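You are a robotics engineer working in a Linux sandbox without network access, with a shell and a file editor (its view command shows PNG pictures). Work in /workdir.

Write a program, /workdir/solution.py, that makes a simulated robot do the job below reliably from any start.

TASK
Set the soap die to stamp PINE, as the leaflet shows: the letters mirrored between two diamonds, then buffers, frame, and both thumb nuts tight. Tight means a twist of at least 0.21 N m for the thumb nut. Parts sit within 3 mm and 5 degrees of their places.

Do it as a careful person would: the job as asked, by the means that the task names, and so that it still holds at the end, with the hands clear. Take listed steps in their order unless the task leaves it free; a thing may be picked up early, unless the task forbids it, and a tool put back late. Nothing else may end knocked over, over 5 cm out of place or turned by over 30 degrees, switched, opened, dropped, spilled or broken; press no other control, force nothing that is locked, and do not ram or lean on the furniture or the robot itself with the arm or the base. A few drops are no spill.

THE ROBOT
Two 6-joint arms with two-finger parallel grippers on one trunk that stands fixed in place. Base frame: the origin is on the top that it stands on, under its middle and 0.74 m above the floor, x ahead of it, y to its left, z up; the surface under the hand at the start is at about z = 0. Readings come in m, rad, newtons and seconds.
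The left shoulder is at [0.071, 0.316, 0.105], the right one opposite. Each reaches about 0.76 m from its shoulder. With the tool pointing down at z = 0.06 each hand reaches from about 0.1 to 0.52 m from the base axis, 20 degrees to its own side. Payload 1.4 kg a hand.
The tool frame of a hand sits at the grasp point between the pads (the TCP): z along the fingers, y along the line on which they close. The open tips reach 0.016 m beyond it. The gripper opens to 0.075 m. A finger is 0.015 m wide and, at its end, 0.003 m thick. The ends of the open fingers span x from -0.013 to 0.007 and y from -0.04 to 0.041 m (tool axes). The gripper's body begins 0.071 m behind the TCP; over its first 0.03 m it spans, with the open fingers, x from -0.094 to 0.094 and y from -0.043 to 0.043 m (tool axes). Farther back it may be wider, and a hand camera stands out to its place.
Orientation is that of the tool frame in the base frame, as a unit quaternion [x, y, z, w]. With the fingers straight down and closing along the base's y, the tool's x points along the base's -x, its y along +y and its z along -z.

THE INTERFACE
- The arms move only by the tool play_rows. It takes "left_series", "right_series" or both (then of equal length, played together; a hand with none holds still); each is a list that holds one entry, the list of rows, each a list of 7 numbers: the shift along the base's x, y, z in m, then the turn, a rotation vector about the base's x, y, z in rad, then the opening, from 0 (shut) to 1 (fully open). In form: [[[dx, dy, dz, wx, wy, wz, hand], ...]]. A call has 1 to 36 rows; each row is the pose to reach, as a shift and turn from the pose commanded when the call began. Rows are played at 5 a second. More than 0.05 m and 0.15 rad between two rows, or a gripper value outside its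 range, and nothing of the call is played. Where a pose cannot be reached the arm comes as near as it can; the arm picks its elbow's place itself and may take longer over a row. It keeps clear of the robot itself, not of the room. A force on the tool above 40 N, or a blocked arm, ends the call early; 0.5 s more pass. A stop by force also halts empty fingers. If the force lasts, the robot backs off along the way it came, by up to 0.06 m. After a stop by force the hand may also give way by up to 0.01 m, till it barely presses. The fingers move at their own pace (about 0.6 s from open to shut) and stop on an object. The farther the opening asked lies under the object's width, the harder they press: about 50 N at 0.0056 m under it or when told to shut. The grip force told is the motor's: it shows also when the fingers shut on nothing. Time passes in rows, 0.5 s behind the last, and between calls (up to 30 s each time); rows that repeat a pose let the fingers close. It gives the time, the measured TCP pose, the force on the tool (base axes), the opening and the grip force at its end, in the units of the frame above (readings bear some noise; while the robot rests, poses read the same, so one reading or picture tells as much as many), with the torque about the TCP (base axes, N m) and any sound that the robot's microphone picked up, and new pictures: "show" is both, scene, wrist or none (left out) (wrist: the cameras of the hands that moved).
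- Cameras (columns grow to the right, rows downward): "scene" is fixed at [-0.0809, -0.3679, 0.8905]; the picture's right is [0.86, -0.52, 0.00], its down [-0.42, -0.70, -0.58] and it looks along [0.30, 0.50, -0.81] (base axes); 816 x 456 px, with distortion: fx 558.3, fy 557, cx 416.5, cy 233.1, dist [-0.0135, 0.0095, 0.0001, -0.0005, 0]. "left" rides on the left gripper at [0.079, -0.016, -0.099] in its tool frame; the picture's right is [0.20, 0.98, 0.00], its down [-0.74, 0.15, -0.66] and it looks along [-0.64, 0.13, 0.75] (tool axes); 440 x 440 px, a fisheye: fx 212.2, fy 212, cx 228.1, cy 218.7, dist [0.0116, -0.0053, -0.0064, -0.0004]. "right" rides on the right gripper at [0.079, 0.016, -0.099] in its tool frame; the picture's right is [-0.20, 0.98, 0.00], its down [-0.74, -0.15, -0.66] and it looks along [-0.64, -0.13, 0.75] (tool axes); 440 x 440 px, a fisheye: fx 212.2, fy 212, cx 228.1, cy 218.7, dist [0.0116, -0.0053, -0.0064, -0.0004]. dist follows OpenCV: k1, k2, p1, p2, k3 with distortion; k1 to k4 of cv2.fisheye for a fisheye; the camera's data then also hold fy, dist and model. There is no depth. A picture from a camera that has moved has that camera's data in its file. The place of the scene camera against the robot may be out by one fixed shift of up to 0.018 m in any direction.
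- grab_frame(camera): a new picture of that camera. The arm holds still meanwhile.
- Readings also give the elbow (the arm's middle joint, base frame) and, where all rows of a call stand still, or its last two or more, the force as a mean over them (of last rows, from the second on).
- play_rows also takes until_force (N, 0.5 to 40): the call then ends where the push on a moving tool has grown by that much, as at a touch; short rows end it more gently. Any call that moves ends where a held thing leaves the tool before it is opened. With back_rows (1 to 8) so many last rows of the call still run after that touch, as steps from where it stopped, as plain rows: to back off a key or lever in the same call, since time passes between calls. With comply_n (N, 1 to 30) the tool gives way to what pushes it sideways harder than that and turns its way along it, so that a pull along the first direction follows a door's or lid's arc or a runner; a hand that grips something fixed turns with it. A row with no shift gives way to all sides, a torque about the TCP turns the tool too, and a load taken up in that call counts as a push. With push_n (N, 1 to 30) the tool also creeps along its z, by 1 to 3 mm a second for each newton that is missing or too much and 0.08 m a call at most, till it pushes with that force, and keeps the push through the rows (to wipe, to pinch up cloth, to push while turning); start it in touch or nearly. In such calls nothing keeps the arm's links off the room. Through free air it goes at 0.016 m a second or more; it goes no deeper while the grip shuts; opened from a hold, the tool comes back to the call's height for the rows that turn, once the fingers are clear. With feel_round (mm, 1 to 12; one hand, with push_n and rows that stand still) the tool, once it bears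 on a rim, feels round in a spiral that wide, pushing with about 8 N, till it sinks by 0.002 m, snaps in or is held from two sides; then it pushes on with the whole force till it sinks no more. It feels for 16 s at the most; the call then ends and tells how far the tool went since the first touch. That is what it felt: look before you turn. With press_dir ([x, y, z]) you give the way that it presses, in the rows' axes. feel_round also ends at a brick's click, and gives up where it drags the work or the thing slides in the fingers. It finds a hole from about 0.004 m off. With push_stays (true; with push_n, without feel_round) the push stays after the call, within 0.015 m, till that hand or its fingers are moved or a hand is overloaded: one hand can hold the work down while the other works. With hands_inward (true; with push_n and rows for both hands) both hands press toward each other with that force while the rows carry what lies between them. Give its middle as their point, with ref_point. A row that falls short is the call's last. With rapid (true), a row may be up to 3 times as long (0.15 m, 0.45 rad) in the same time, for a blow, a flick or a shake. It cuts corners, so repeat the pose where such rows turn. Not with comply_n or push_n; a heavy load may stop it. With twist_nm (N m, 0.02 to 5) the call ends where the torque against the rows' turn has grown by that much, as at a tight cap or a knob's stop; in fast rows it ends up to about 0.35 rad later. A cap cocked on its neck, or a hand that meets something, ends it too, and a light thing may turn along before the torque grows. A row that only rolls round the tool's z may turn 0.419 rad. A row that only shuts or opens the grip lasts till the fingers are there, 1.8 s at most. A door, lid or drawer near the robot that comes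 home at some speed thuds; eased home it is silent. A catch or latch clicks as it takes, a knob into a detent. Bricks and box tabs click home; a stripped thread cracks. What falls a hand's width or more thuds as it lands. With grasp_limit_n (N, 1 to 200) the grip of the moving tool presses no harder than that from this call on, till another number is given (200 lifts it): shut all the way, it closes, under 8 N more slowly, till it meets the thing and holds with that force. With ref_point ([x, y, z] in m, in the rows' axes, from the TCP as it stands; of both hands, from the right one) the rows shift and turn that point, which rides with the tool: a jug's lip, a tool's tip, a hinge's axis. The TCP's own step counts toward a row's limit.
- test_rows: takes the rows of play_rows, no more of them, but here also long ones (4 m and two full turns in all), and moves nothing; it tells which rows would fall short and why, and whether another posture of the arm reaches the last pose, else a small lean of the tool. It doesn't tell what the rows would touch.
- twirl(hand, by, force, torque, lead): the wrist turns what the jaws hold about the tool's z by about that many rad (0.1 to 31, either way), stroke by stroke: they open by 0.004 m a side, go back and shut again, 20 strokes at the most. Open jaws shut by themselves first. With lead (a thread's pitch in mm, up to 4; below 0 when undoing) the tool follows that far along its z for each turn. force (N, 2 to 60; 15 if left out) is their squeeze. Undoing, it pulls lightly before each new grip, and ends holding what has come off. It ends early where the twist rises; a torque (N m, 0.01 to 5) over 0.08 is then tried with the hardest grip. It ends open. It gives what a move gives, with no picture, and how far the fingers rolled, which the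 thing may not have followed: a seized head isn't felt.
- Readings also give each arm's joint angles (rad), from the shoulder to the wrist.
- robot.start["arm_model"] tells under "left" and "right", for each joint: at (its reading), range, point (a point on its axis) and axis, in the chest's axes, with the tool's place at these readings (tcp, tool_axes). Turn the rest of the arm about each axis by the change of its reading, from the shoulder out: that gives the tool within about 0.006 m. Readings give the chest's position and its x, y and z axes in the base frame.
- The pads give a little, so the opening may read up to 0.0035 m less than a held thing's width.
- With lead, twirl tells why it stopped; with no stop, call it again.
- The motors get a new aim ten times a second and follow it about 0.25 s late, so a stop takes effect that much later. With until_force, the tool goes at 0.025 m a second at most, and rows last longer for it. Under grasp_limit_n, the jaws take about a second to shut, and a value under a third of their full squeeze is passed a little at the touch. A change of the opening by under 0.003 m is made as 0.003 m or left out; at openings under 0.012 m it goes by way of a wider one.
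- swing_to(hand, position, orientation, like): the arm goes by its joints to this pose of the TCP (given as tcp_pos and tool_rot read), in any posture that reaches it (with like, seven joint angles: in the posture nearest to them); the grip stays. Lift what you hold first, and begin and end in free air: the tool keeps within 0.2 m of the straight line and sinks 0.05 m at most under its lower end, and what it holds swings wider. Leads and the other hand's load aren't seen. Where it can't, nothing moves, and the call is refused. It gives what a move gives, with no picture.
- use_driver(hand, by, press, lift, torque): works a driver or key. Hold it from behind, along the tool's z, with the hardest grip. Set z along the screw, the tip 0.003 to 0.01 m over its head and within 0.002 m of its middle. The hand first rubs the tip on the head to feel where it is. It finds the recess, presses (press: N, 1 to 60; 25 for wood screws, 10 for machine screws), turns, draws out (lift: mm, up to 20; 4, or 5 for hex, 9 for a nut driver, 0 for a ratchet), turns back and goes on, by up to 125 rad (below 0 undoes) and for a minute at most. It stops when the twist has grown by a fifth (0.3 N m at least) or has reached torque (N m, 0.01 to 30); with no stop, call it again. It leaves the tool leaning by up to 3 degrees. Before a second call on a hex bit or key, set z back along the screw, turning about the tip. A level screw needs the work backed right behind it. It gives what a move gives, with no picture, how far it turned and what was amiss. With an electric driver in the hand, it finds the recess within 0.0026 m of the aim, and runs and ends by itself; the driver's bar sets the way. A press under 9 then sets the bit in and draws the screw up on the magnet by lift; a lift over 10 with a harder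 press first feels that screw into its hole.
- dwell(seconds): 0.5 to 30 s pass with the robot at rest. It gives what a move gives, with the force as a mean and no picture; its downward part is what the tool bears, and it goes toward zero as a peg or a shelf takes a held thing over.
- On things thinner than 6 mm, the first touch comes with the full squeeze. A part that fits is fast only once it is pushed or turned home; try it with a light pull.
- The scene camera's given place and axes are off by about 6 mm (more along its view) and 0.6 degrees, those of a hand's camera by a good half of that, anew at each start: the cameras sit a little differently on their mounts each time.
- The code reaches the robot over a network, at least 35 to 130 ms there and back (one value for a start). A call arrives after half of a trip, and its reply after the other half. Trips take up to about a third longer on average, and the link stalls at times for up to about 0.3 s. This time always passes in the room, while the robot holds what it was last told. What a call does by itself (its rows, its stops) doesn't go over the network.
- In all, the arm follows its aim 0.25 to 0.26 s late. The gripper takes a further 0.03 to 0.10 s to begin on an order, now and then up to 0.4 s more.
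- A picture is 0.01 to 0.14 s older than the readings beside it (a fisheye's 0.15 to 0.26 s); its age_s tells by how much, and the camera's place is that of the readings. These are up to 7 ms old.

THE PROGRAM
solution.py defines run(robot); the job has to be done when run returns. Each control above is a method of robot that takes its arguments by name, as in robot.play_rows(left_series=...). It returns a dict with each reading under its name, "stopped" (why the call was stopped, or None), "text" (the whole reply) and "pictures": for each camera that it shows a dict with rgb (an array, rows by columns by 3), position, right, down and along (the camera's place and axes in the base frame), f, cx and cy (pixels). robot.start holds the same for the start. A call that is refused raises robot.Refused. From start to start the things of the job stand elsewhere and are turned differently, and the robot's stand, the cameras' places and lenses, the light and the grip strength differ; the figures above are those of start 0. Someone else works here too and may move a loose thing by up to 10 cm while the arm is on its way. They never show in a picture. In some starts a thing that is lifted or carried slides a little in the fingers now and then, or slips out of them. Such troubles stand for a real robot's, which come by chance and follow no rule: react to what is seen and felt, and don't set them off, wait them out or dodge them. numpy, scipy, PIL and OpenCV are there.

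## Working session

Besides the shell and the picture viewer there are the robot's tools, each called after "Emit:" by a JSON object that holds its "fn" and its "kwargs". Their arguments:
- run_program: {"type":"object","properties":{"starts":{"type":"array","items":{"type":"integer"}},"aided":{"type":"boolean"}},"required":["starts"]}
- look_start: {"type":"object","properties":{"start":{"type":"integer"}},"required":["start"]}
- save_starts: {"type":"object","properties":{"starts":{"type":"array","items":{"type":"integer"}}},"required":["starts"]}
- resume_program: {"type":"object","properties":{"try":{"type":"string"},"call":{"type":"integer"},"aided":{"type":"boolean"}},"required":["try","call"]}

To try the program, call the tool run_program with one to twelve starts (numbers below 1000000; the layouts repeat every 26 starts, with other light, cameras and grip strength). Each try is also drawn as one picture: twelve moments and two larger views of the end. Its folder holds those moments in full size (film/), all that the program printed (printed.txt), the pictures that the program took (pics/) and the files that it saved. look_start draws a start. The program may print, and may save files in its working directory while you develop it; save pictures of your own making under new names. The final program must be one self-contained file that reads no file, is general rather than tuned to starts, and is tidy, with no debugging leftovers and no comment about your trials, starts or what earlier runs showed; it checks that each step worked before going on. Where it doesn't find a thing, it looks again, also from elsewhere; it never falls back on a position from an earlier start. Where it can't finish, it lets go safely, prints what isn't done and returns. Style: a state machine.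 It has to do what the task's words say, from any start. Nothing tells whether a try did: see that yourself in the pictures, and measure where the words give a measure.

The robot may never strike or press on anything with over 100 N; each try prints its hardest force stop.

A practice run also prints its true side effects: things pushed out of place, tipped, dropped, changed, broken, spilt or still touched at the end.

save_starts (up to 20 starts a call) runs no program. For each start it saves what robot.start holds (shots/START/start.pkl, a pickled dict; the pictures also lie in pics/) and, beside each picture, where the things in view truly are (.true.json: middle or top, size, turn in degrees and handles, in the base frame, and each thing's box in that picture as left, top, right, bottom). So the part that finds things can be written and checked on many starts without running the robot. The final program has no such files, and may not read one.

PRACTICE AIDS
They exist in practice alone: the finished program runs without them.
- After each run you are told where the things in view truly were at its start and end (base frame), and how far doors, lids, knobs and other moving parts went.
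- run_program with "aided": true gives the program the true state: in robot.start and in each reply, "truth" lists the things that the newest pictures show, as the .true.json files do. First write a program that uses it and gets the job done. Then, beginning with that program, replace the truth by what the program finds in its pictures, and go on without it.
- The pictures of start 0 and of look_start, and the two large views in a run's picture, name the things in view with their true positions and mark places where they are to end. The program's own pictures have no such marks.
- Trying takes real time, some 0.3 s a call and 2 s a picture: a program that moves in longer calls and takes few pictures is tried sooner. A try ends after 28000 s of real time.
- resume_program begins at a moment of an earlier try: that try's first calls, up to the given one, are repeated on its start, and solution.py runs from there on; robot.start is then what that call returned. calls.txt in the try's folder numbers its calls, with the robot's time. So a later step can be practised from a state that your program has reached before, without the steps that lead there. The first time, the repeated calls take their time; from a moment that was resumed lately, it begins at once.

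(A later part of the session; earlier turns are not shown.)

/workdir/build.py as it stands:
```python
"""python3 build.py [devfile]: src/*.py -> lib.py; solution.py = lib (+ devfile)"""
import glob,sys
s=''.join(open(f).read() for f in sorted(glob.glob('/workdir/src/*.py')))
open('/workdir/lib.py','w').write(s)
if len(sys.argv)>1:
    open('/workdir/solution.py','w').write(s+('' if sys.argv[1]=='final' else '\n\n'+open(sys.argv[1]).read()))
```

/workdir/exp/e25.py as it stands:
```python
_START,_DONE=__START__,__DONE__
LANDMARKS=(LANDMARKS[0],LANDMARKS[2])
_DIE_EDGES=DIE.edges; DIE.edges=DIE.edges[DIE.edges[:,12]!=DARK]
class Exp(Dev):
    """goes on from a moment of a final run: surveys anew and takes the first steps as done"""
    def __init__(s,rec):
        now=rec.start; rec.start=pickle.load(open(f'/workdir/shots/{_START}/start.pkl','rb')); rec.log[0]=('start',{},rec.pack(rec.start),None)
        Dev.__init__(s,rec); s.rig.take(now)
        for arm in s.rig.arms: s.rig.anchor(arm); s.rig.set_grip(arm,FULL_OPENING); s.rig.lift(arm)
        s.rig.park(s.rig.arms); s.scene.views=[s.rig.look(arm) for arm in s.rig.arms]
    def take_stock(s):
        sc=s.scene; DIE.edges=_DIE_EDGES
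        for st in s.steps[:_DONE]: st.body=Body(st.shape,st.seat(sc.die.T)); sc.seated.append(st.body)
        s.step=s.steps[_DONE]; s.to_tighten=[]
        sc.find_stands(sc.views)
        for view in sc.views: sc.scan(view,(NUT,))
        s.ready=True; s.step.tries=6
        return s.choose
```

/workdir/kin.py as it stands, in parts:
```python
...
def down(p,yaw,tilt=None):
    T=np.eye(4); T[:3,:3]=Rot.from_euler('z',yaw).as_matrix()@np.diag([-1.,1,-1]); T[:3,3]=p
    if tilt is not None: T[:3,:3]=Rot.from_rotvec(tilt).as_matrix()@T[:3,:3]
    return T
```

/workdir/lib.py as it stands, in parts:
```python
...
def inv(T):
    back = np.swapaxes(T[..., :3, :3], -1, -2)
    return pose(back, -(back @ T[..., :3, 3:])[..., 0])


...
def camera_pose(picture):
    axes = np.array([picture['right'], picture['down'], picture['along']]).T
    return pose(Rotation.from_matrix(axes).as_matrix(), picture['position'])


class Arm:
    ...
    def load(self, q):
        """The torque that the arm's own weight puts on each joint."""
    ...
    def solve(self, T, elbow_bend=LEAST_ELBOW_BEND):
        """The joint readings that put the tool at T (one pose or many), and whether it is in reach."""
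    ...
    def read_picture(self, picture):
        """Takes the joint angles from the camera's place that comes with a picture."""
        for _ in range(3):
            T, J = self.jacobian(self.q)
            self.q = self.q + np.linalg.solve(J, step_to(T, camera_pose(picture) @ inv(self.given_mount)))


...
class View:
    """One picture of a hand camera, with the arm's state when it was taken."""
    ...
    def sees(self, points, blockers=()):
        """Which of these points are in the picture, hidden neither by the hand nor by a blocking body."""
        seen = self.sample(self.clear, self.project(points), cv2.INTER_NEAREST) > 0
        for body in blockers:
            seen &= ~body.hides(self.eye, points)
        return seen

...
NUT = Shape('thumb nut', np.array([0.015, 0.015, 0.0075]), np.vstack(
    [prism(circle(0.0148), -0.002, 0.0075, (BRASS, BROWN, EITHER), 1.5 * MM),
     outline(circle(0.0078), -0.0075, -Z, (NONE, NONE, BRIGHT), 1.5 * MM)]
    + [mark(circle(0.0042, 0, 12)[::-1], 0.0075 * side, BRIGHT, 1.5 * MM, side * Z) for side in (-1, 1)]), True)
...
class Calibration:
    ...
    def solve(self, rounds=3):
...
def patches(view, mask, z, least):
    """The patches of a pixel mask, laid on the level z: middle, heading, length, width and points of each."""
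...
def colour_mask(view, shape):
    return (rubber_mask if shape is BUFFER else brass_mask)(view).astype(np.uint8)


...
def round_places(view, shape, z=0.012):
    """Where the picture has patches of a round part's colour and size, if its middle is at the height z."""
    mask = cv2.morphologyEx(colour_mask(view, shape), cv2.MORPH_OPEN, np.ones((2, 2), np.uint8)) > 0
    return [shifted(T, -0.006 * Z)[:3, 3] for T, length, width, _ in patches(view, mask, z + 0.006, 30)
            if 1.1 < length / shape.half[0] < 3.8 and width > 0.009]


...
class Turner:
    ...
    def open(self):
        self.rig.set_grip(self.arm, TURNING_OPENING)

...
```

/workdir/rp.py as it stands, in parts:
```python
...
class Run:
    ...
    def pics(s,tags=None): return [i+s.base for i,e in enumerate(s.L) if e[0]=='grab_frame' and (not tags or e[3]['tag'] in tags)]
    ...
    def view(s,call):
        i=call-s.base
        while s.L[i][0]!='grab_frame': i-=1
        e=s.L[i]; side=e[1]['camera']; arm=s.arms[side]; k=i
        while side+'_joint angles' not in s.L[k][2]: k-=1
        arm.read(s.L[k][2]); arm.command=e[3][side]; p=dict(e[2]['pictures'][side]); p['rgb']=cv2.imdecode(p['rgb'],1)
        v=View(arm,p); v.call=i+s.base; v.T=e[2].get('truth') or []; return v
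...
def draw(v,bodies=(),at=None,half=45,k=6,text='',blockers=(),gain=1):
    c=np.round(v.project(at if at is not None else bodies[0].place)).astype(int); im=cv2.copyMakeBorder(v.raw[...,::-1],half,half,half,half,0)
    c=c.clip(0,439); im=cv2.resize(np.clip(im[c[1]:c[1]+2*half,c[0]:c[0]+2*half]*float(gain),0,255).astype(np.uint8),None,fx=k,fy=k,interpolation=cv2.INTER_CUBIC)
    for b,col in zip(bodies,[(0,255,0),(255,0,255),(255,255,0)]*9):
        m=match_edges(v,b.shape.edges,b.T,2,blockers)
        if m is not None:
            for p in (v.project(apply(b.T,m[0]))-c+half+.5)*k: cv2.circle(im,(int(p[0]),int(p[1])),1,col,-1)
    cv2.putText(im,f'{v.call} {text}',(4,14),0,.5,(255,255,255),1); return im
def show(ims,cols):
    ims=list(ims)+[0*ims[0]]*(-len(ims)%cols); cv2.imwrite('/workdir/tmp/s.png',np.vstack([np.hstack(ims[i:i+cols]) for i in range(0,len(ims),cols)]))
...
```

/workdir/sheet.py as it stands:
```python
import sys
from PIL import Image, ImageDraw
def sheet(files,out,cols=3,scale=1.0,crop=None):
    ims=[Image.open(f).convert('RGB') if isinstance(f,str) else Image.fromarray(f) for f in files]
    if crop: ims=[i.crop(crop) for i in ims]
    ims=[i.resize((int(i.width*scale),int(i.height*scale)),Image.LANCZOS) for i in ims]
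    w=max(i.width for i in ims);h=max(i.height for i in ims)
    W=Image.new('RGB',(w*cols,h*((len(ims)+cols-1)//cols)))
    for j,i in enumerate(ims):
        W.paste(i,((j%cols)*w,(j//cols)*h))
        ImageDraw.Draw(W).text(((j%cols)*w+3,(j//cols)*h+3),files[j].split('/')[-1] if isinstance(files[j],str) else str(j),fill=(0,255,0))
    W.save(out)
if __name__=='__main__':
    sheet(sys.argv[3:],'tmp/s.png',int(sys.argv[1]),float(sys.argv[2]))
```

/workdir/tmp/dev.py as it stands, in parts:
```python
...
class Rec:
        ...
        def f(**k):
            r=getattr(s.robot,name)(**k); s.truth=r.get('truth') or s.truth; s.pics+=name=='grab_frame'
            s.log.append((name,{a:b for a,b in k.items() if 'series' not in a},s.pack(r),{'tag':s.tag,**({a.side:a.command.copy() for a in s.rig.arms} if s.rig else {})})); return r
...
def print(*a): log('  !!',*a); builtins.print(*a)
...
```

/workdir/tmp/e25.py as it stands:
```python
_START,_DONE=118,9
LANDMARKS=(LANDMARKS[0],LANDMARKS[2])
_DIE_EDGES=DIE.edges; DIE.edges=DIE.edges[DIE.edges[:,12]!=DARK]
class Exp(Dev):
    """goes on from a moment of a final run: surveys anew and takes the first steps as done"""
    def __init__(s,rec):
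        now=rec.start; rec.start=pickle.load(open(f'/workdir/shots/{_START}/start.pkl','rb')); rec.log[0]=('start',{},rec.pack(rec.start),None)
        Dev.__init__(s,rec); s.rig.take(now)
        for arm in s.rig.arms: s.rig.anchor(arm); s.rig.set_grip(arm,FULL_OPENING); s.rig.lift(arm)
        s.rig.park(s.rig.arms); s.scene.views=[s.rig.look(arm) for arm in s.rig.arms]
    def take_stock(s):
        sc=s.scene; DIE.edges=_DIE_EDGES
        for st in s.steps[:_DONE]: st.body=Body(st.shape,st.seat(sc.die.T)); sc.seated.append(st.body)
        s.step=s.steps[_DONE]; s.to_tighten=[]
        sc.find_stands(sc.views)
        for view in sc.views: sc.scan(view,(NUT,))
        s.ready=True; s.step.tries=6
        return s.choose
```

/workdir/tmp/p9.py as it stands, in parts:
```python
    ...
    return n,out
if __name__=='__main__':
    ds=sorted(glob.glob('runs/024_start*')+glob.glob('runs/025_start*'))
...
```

Emit:
{"fn": "resume_program", "kwargs": {"try": "032_start118", "call": 615, "aided": true}}

```text
start 118: the program ran to its end; ended at 1372 s after 242 calls; force stops 0; side effects: none; picture: runs/035_start118/film.png
truly, at the start (base frame, m): letter n type block middle [0.119, 0.074, 0.019], turned -25.0 degrees; diamond type block middle [0.168, 0.047, 0.019], turned -30.0 degrees; letter p type block middle [0.218, 0.021, 0.019], turned 150.0 degrees; letter e type block middle [0.198, 0.102, 0.019], turned -32.0 degrees; letter i type block middle [0.247, 0.076, 0.019], turned -27.0 degrees; diamond type block middle [0.276, 0.13, 0.019], turned -24.0 degrees; die frame middle [0.636, -0.33, 0.017], turned -51.0 degrees; rubber buffer middle [0.37, -0.349, 0.014], turned 46.0 degrees; rubber buffer middle [0.421, -0.354, 0.014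], turned -58.0 degrees; thumb nut middle [0.491, -0.382, 0.016], turned -12.0 degrees; thumb nut middle [0.546, -0.393, 0.016], turned -12.0 degrees; peg board middle [0.463, -0.376, 0.008], turned -12.0 degrees; letter h type block middle [0.227, 0.157, 0.019], turned -31.0 degrees; letter t type block middle [0.177, 0.183, 0.019], turned 153.0 degrees; frame rest middle [0.636, -0.33, 0.007], turned -51.0 degrees; tall cup middle [0.226, 0.509, 0.048], turned -45.0 degrees
truly, at the end (base frame, m): letter n type block middle [0.359, -0.118, 0.026], turned -45.0 degrees; diamond type block middle [0.321, -0.081, 0.026], turned -45.0 degrees; letter p type block middle [0.396, -0.155, 0.026], turned -45.0 degrees; letter e type block middle [0.341, -0.1, 0.029], turned -45.0 degrees; letter i type block middle [0.377, -0.136, 0.026], turned -45.0 degrees; diamond type block middle [0.414, -0.173, 0.026], turned -45.0 degrees; die frame middle [0.368, -0.126, 0.035], turned -45.0 degrees; rubber buffer middle [0.296, -0.056, 0.026], turned 151.0 degrees; thumb nut middle [0.438, -0.198, 0.052], turned -179.0 degrees; thumb nut middle [0.297, -0.057, 0.052], turned -126.0 degrees; tall cup middle [0.226, 0.509, 0.048], turned -45.0 degrees; letter t type block middle [0.177, 0.183, 0.019], turned 153.0 degrees; peg board middle [0.462, -0.373, 0.008], turned -13.0 degrees; letter h type block middle [0.227, 0.157, 0.019], turned -31.0 degrees; letter l type block middle [0.148, 0.128, 0.019], turned -26.0 degrees; type tray middle [0.198, 0.102, 0.006], turned -28.0 degrees
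Not done: tightening the left thumb nut, tightening the right thumb nut.
```

```bash
cd /workdir && grep -v "held\|dab" runs/035_start118/log.txt | cut -c1-210
```

```text
66 1107s P in pock tie_arms 
66 1107s left thum take_stock die[368,-125,10] thu[563,-389,8] thu[509,-440,15] thu[179,217,14] thu[544,-389,15] thu[239,148,13] thu[137,169,17] thu[216,203,15]
73 1132s left thum examine thumb nut NONE at [239,148,13]
79 1142s left thum examine thumb nut NONE at [216,203,15]
85 1152s left thum examine thumb nut NONE at [137,169,17]
91 1162s left thum examine thumb nut NONE at [179,217,14]
98 1175s left thum examine thumb nut [544,-390,19] lean 1 0.79/186 [([544, -391, 16], -12.0, 0)]
100 1175s left thum plan thumb nut w30 right RELAY cost 4.2 lean -15 x -3 [544,-390,19]->[200,-80,10] tilt 1->0 j6 -20 -0
110 1191s left thum reach -0.4 0.0 0.5 0.0 0.1 -0.1 0.72/92 moved 2.0 -1.8 -0.1 0.0 0.1 -0.1
120 1210s left thum lay_down [([196, -85, 8], 33.0, 0)]
122 1210s left thum plan thumb nut w30 right final cost 0.2 lean -0 x 0 [198,-83,8]->[298,-54,45] tilt 0->0 j6 0 -50
128 1219s left thum reach -0.4 -0.5 -1.2 -0.1 0.1 0.0 0.71/92 moved 0.8 1.0 -0.2 -0.0 0.1 0.8
136 1228s left thum aim miss -1.7 1.8 20.0 0.1 0.2 0.2
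   felt 1.7
176 1280s left thum start_thread 
177 1280s left thum check 0.73/92 off -0.3 -0.9 1.7 0.8 -0.9 -0.1 [([297, -57, 52], -126.0, 0)]
183 1290s right thu examine thumb nut [520,-443,8] lean 0 0.90/174 [([518, -444, 8], 135.0, 0)]
185 1290s right thu plan thumb nut w30 right final cost 1.5 lean -0 x 0 [520,-443,8]->[439,-196,45] tilt 0->0 j6 -104 31
191 1300s right thu reach 0.5 0.6 -0.1 0.1 -0.1 0.1 0.82/92 moved -0.1 -0.1 0.1 -0.1 -0.0 0.1
199 1314s right thu aim miss 0.2 -0.3 20.9 -0.1 -0.3 -0.1
   felt 0.3
240 1368s right thu start_thread 
241 1368s right thu check 0.79/92 off -0.2 -0.9 2.1 0.1 -0.1 0.2 [([438, -198, 52], -179.0, 0)]
242 1372s right thu finish 
  !! Not done: tightening the left thumb nut, tightening the right thumb nut.
242 1372s right thu report 
real 436 s, cpu 22 s pics 61
```

```bash
cd /workdir
python3 build.py; cat > tmp/a1.py <<'EOF'
from rp import *
import json,os
r=Run('035_start118')
last=None
for i,e in enumerate(r.L):
    for t in e[2].get('truth') or []:
        if 'letter e' in t['name']:
            k=(tuple(t['centre']),t['yaw'],t['tilt'])
            if k!=last: print(i,t); last=k
def pic(run,f,arms):
    side=f.split('_')[1][:-4]; arm=arms[side]; p=json.load(open(f'runs/{run}/pics/{f[:-4]}.json')); p['rgb']=cv2.imread(f'runs/{run}/pics/{f}')[...,::-1].copy()
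    return p
print(json.load(open('runs/032_start118/pics/674_right.json')))
fs=sorted([f for f in os.listdir('runs/032_start118/pics') if f.endswith('png')],key=lambda f:int(f.split('_')[0]))
g=[l.split()[0] for l in open('runs/032_start118/calls.txt') if 'grab_frame' in l]
print(len(fs),len(g)); print([(f[:-4],c) for f,c in zip(fs[len(fs)-len(g):],g) if 230<int(c)<400])
EOF
./py tmp/a1.py; sed -n '225,345p' runs/032_start118/calls.txt | awk '{printf "%s:%s:%s ",$1,$2,substr($4,1,4)}'
```

```text
1 {'name': 'letter e type block', 'centre': [0.341, -0.1, 0.029], 'size': [0.022, 0.03, 0.028], 'yaw': -45.0, 'tilt': 28, 'foot_top_z': [0.011, 0.047]}
{'position': [0.3636, -0.3332, 0.2456], 'right': [0.4433, 0.8945, 0.0595], 'down': [0.5283, -0.3143, 0.7888], 'along': [0.7242, -0.3182, -0.6119], 'f': 212.2, 'cx': 228.1, 'cy': 218.7, 'fy': 212.0, 'dist': [0.0116, -0.0053, -0.0064, -0.0004], 'model': 'fisheye', 'age_s': 0.213}
334 331
[('272_right', '234'), ('275_right', '237'), ('277_right', '239'), ('279_right', '241'), ('281_right', '243'), ('283_right', '245'), ('290_right', '251'), ('302_right', '262'), ('317_right', '276'), ('321_right', '280'), ('323_right', '282'), ('328_right', '287'), ('331_right', '290'), ('333_right', '292'), ('336_right', '294'), ('338_right', '296'), ('340_right', '298'), ('346_right', '304'), ('358_right', '315'), ('366_right', '323'), ('372_left', '328'), ('374_left', '330'), ('378_left', '334'), ('381_left', '337'), ('383_left', '339'), ('385_left', '341'), ('387_left', '343'), ('394_left', '349'), ('402_left', '357'), ('406_left', '361'), ('408_left', '363'), ('410_left', '365'), ('413_left', '368'), ('416_left', '370'), ('425_right', '379'), ('427_right', '381'), ('432_right', '386'), ('436_right', '389'), ('438_right', '391'), ('440_right',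 '393'), ('442_right', '395'), ('444_right', '397')]
225:380.9:test 226:388.8:play 227:388.9:grab 228:391.0:play 229:391.2:grab 230:393.3:play 231:394.9:play 232:396.6:play 233:398.2:play 234:398.4:grab 235:400.0:play 236:402.7:play 237:402.8:grab 238:406.8:play 239:407.0:grab 240:409.4:play 241:409.5:grab 242:411.3:play 243:411.4:grab 244:413.2:play 245:413.3:grab 246:415.1:play 247:416.7:play 248:418.4:play 249:420.8:play 250:422.5:play 251:422.6:grab 252:424.9:play 253:426.6:play 254:428.2:play 255:430.2:play 256:431.9:play 257:433.9:play 258:435.5:play 259:437.2:play 260:439.2:play 261:440.9:play 262:441.0:grab 263:443.1:play 264:444.7:play 265:446.4:play 266:448.6:play 267:450.3:play 268:452.2:play 269:453.9:play 270:455.6:play 271:457.6:play 272:459.6:play 273:461.3:play 274:463.0:play 275:465.2:play 276:465.4:grab 277:465.6:test 278:465.8:test 279:469.9:play 280:470.0:grab 281:472.2:play 282:472.3:grab 283:474.6:play 284:476.2:play 285:477.9:play 286:479.6:play 287:479.7:grab 288:481.3:play 289:484.0:play 290:484.1:grab 291:488.1:play 292:488.2:grab 293:490.6:play 294:490.7:grab 295:492.5:play 296:492.6:grab 297:494.4:play 298:494.5:grab 299:496.3:play 300:497.9:play 301:499.6:play 302:501.8:play 303:503.4:play 304:503.6:grab 305:505.8:play 306:507.5:play 307:509.1:play 308:511.2:play 309:512.8:play 310:514.8:play 311:516.4:play 312:518.1:play 313:520.1:play 314:521.8:play 315:522.0:grab 316:524.0:play 317:525.7:play 318:527.4:play 319:529.6:play 320:531.3:play 321:532.9:play 322:535.2:play 323:535.4:grab 324:542.6:play 325:542.8:test 326:542.9:test 327:546.8:play 328:546.9:grab 329:549.0:play 330:549.1:grab 331:551.2:play 332:552.8:play 333:554.5:play 334:554.6:grab 335:556.3:play 336:558.9:play 337:559.0:grab 338:562.0:play 339:562.1:grab 340:564.5:play 341:564.6:grab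 342:566.4:play 343:566.5:grab 344:568.5:play 345:570.2:play 
```

```bash
cd /workdir && P=runs/032_start118/pics; ls $P | grep png | sort -n | awk -F_ '$1>405 && $1<655' | tr '\n' ' '; python3 - <<'EOF'
from sheet import sheet
import glob,os
P='runs/032_start118/pics/'
fs=sorted([f for f in os.listdir(P) if f.endswith('png')],key=lambda f:int(f.split('_')[0]))
fs=[P+f for f in fs if 320<int(f.split('_')[0])<650 and 'right' in f]
print(len(fs))
sheet(fs,'tmp/s.png',8,0.85,(90,20,370,300))
EOF
```

```text
406_left.png 408_left.png 410_left.png 413_left.png 416_left.png 425_right.png 427_right.png 432_right.png 436_right.png 438_right.png 440_right.png 442_right.png 444_right.png 450_right.png 464_right.png 467_right.png 470_right.png 474_right.png 476_right.png 481_right.png 484_right.png 487_right.png 489_right.png 491_right.png 493_right.png 499_right.png 509_right.png 518_right.png 521_right.png 524_right.png 528_right.png 530_right.png 535_right.png 538_right.png 541_right.png 543_right.png 545_right.png 547_right.png 553_right.png 566_right.png 580_right.png 588_right.png 592_right.png 595_right.png 601_right.png 604_right.png 606_right.png 608_right.png 610_right.png 612_right.png 618_right.png 630_right.png 641_right.png 649_right.png 652_right.png 60
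```

View /workdir/tmp/s.png

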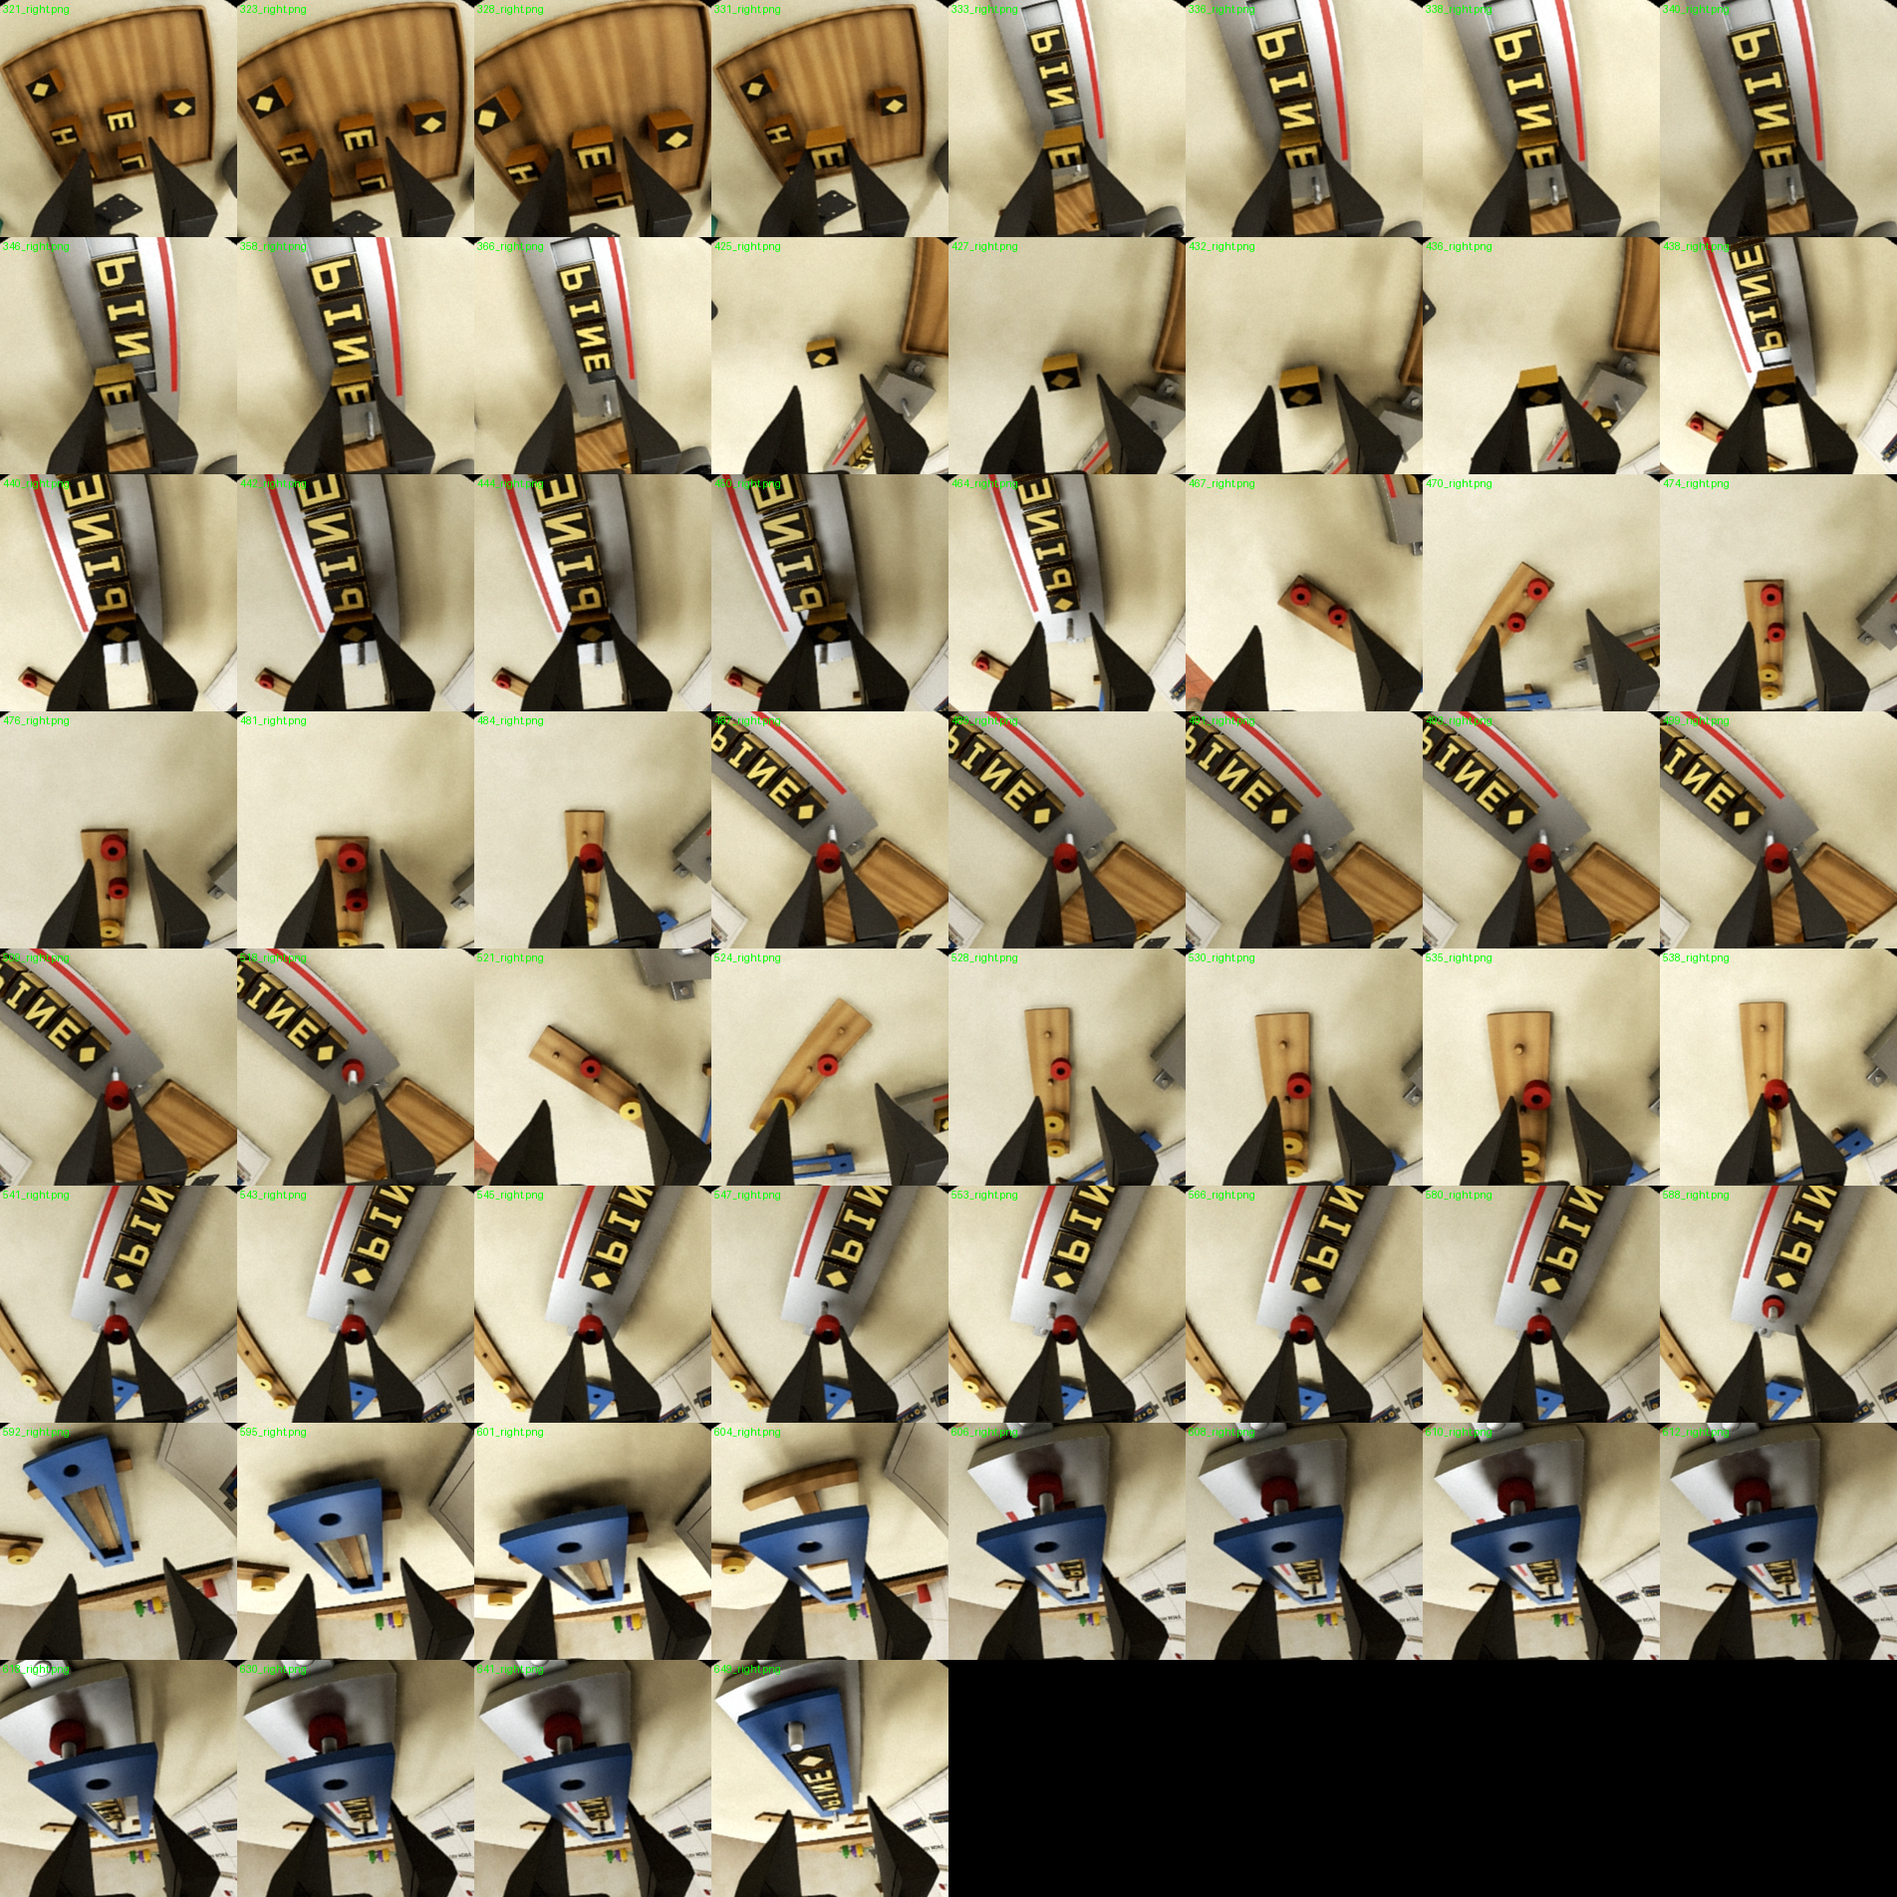

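```bash
cd /workdir && cat > tmp/a2.py <<'EOF'
from rp import *
import json,os
r=Run('035_start118'); sc=r.j.scene
def pic(run,f):
    side=f.split('_')[1][:-4]; arm=r.arms[side]; p=json.load(open(f'runs/{run}/pics/{f[:-4]}.json')); p['rgb']=cv2.imread(f'runs/{run}/pics/{f}')[...,::-1].copy()
    arm.q=arm.solve(camera_pose(p)@inv(arm.given_mount))[0]; arm.read_picture(p); arm.command=arm.q.copy()
    v=View(arm,p); v.call=f[:-4]; return v
if __name__=='__main__':
    E=np.array([.341,-.1,.035]); ims=[]
    vs=[r.view(c) for c in r.pics()]; vs=[v for v in vs if v.sees(E[None])[0]]; vs.sort(key=lambda v:np.linalg.norm(v.eye-E))
    ims+=[draw(v,at=E,half=70,k=3,text='resumed') for v in vs[:4]]
    fs=[f for f in os.listdir('runs/032_start118/pics') if f.endswith('right.png') and 645<int(f.split('_')[0])<860]
    vs=[pic('032_start118',f) for f in fs]; vs=[v for v in vs if v.sees(E[None])[0]]; vs.sort(key=lambda v:np.linalg.norm(v.eye-E))
    ims+=[draw(v,at=E,half=70,k=3,text='original') for v in vs[:4]]
    N=np.array([.543,-.378,.016])
    for f in '674 677 680 683 686 689 692 695'.split():
        v=pic('032_start118',f+'_right.png'); m=colour_mask(v,NUT)>0
        ps=[(V,round(l*1e3),round(w*1e3)) for T,l,w,_ in patches(v,m,.018,30) for V in [(T[:2,3]*1e3).round().tolist()] if np.linalg.norm(T[:3,3]-N)<.06]
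        print(f,ps,[(p*1e3).round() for p in round_places(v,NUT)],round(np.linalg.norm(v.eye-N),3))
        v.raw=v.raw.copy(); v.raw[m]=(v.raw[m]*[.6,1,.6]).astype(np.uint8); ims.append(draw(v,at=N,half=35,k=6))
    show(ims,4)
EOF
./py tmp/a2.py
```

```text
Traceback (most recent call last):
  File "/workdir/tmp/a2.py", line 10, in <module>
    vs=[r.view(c) for c in r.pics()]; vs=[v for v in vs if v.sees(E[None])[0]]; vs.sort(key=lambda v:np.linalg.norm(v.eye-E))
        ~~~~~~^^^
  File "/workdir/rp.py", line 23, in view
    arm.read(s.L[k][2]); arm.command=e[3][side]; p=dict(e[2]['pictures'][side]); p['rgb']=cv2.imdecode(p['rgb'],1)
                                     ~~~~^^^^^^
KeyError: 'left'
```

View /workdir/tmp/s.png

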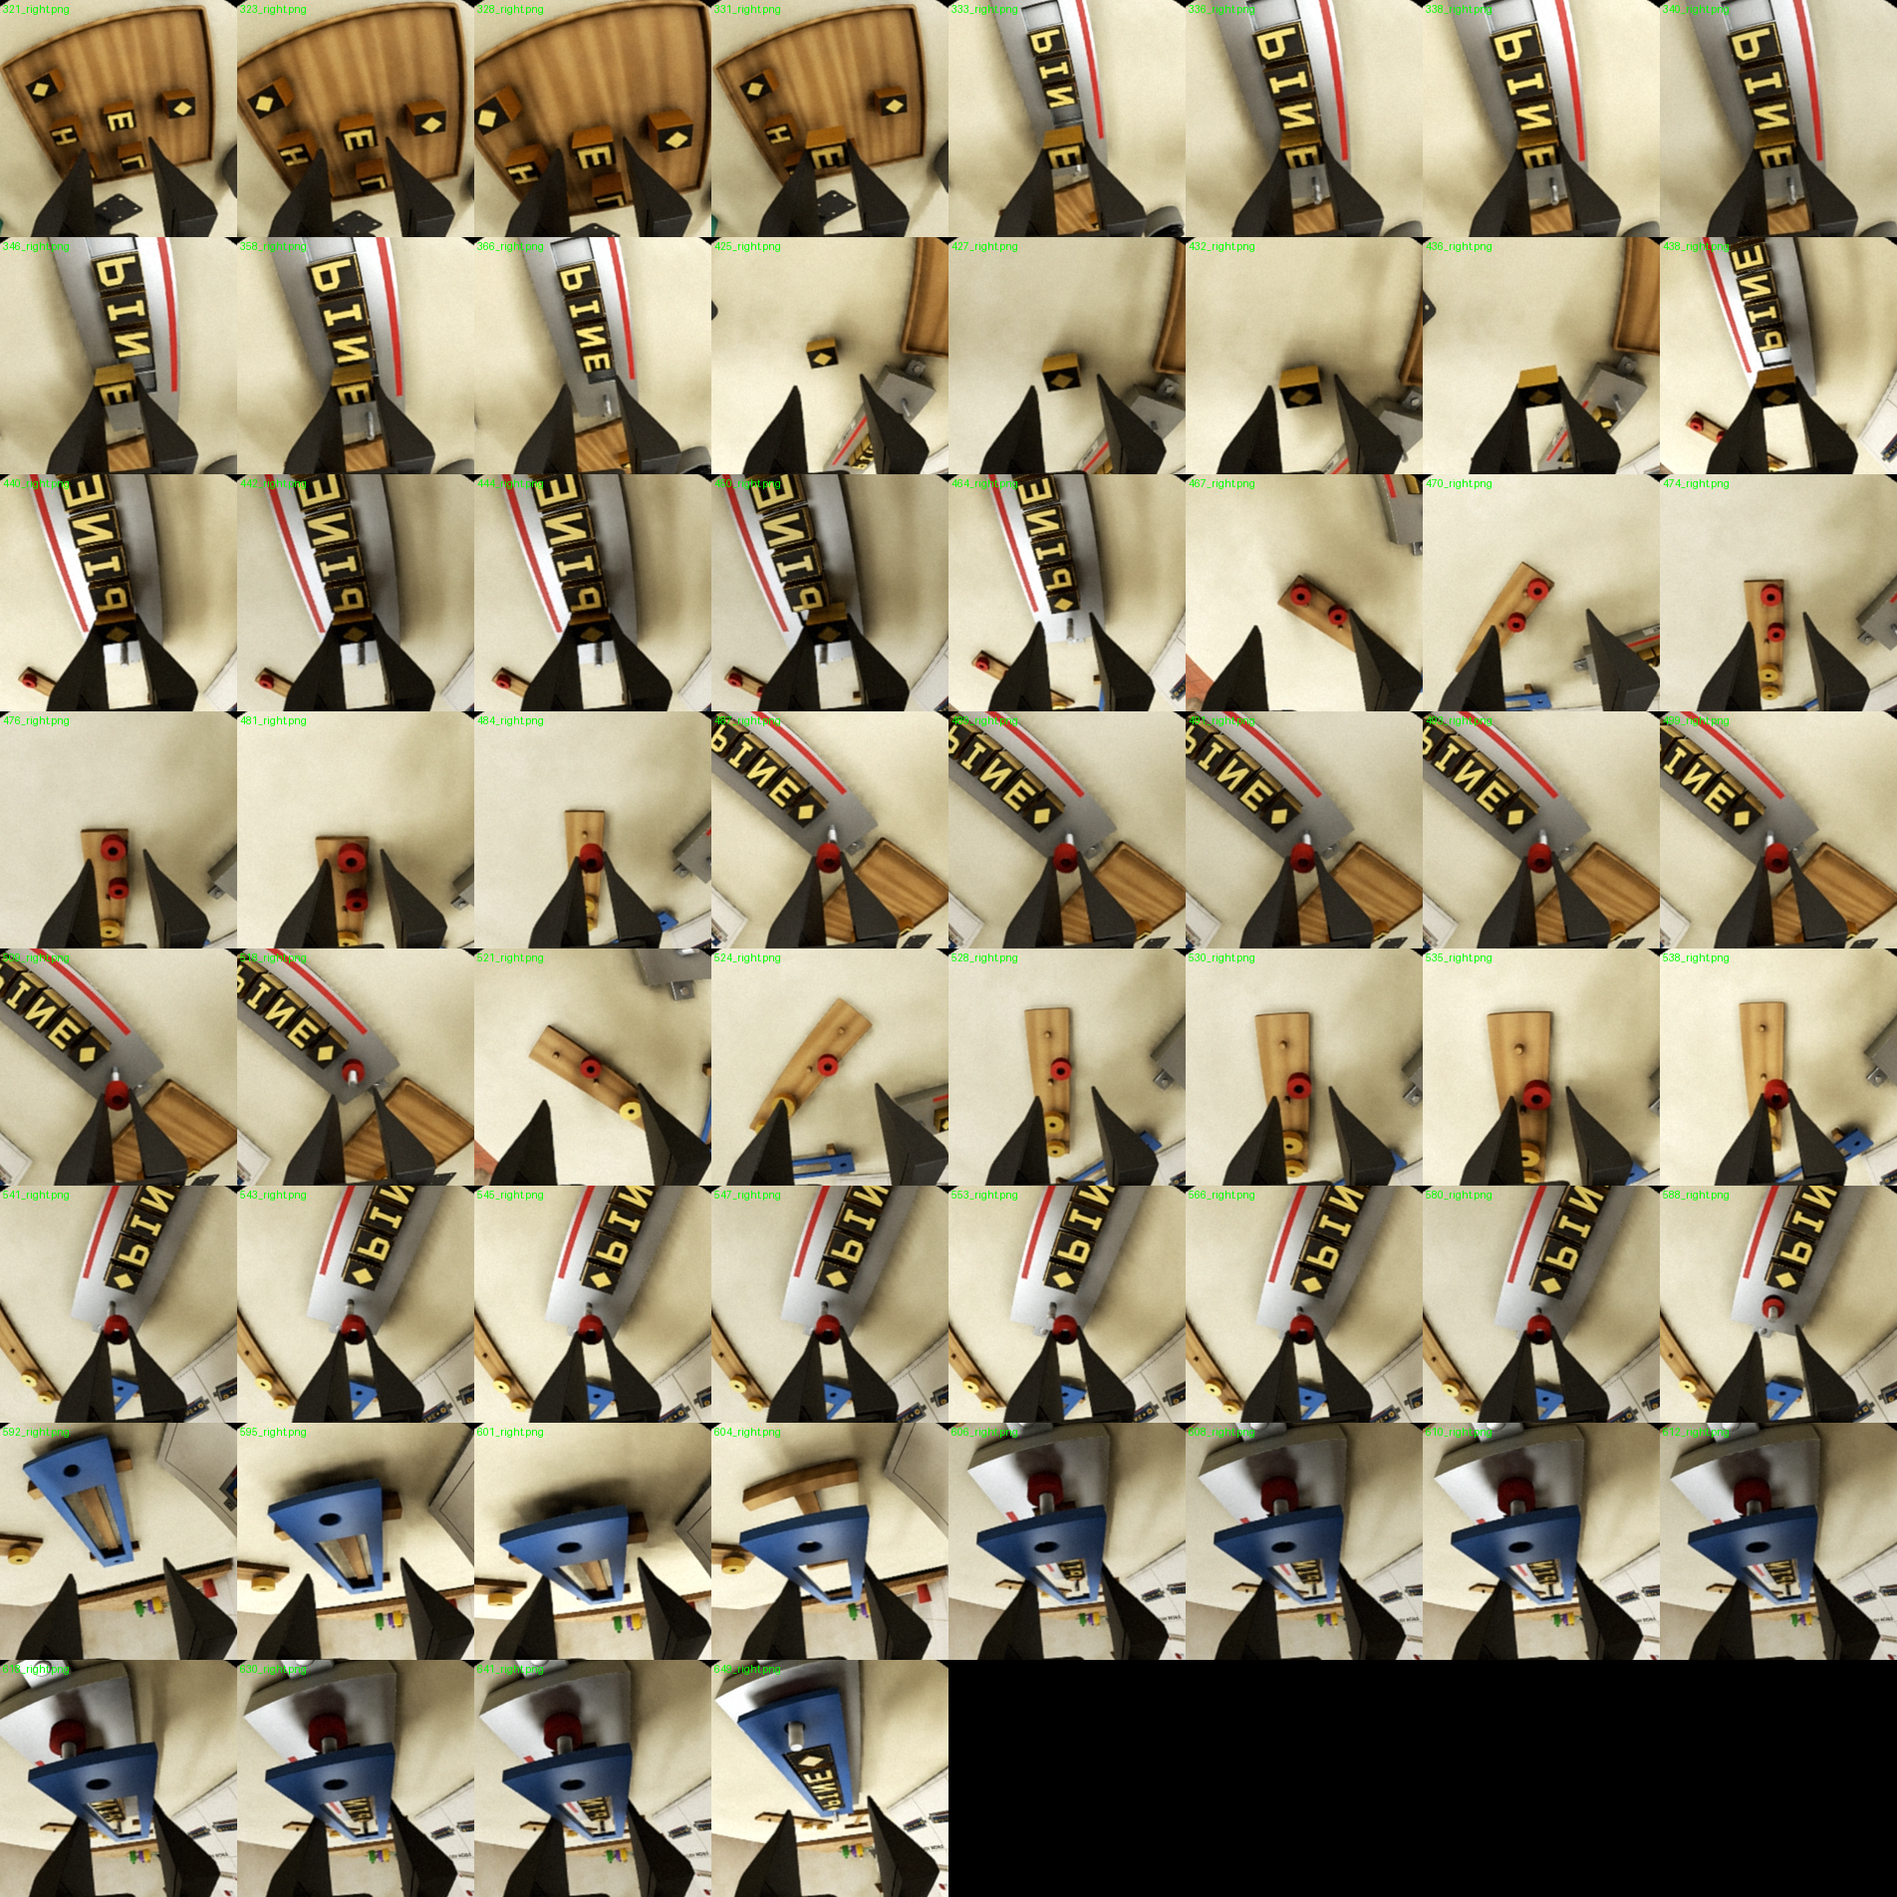

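```bash
cd /workdir && sed -i 's/for c in r.pics()\]/for c in r.pics()[2:]]/' tmp/a2.py && ./py tmp/a2.py && echo OK
```

```text
674 [([547.0, -380.0], 59, 32)] [array([ 550., -381.,   12.])] 0.303
677 [([547.0, -380.0], 69, 32)] [] 0.25
680 [([547.0, -380.0], 55, 32)] [array([ 548., -377.,   12.]), array([ 394., -115.,   12.]), array([373., -95.,  12.]), array([342., -64.,  12.]), array([ 416., -136.,   12.])] 0.26
683 [([545.0, -382.0], 56, 30)] [array([ 427., -152.,   12.]), array([ 548., -381.,   12.])] 0.326
686 [([547.0, -381.0], 66, 32)] [] 0.265
689 [([545.0, -381.0], 55, 32)] [array([ 546., -379.,   12.]), array([ 397., -117.,   12.]), array([376., -97.,  12.]), array([ 420., -138.,   12.])] 0.275
692 [([547.0, -381.0], 64, 32)] [] 0.242
695 [([544.0, -379.0], 66, 32)] [array([ 401., -136.,   12.]), array([ 422., -157.,   12.])] 0.301
OK
```

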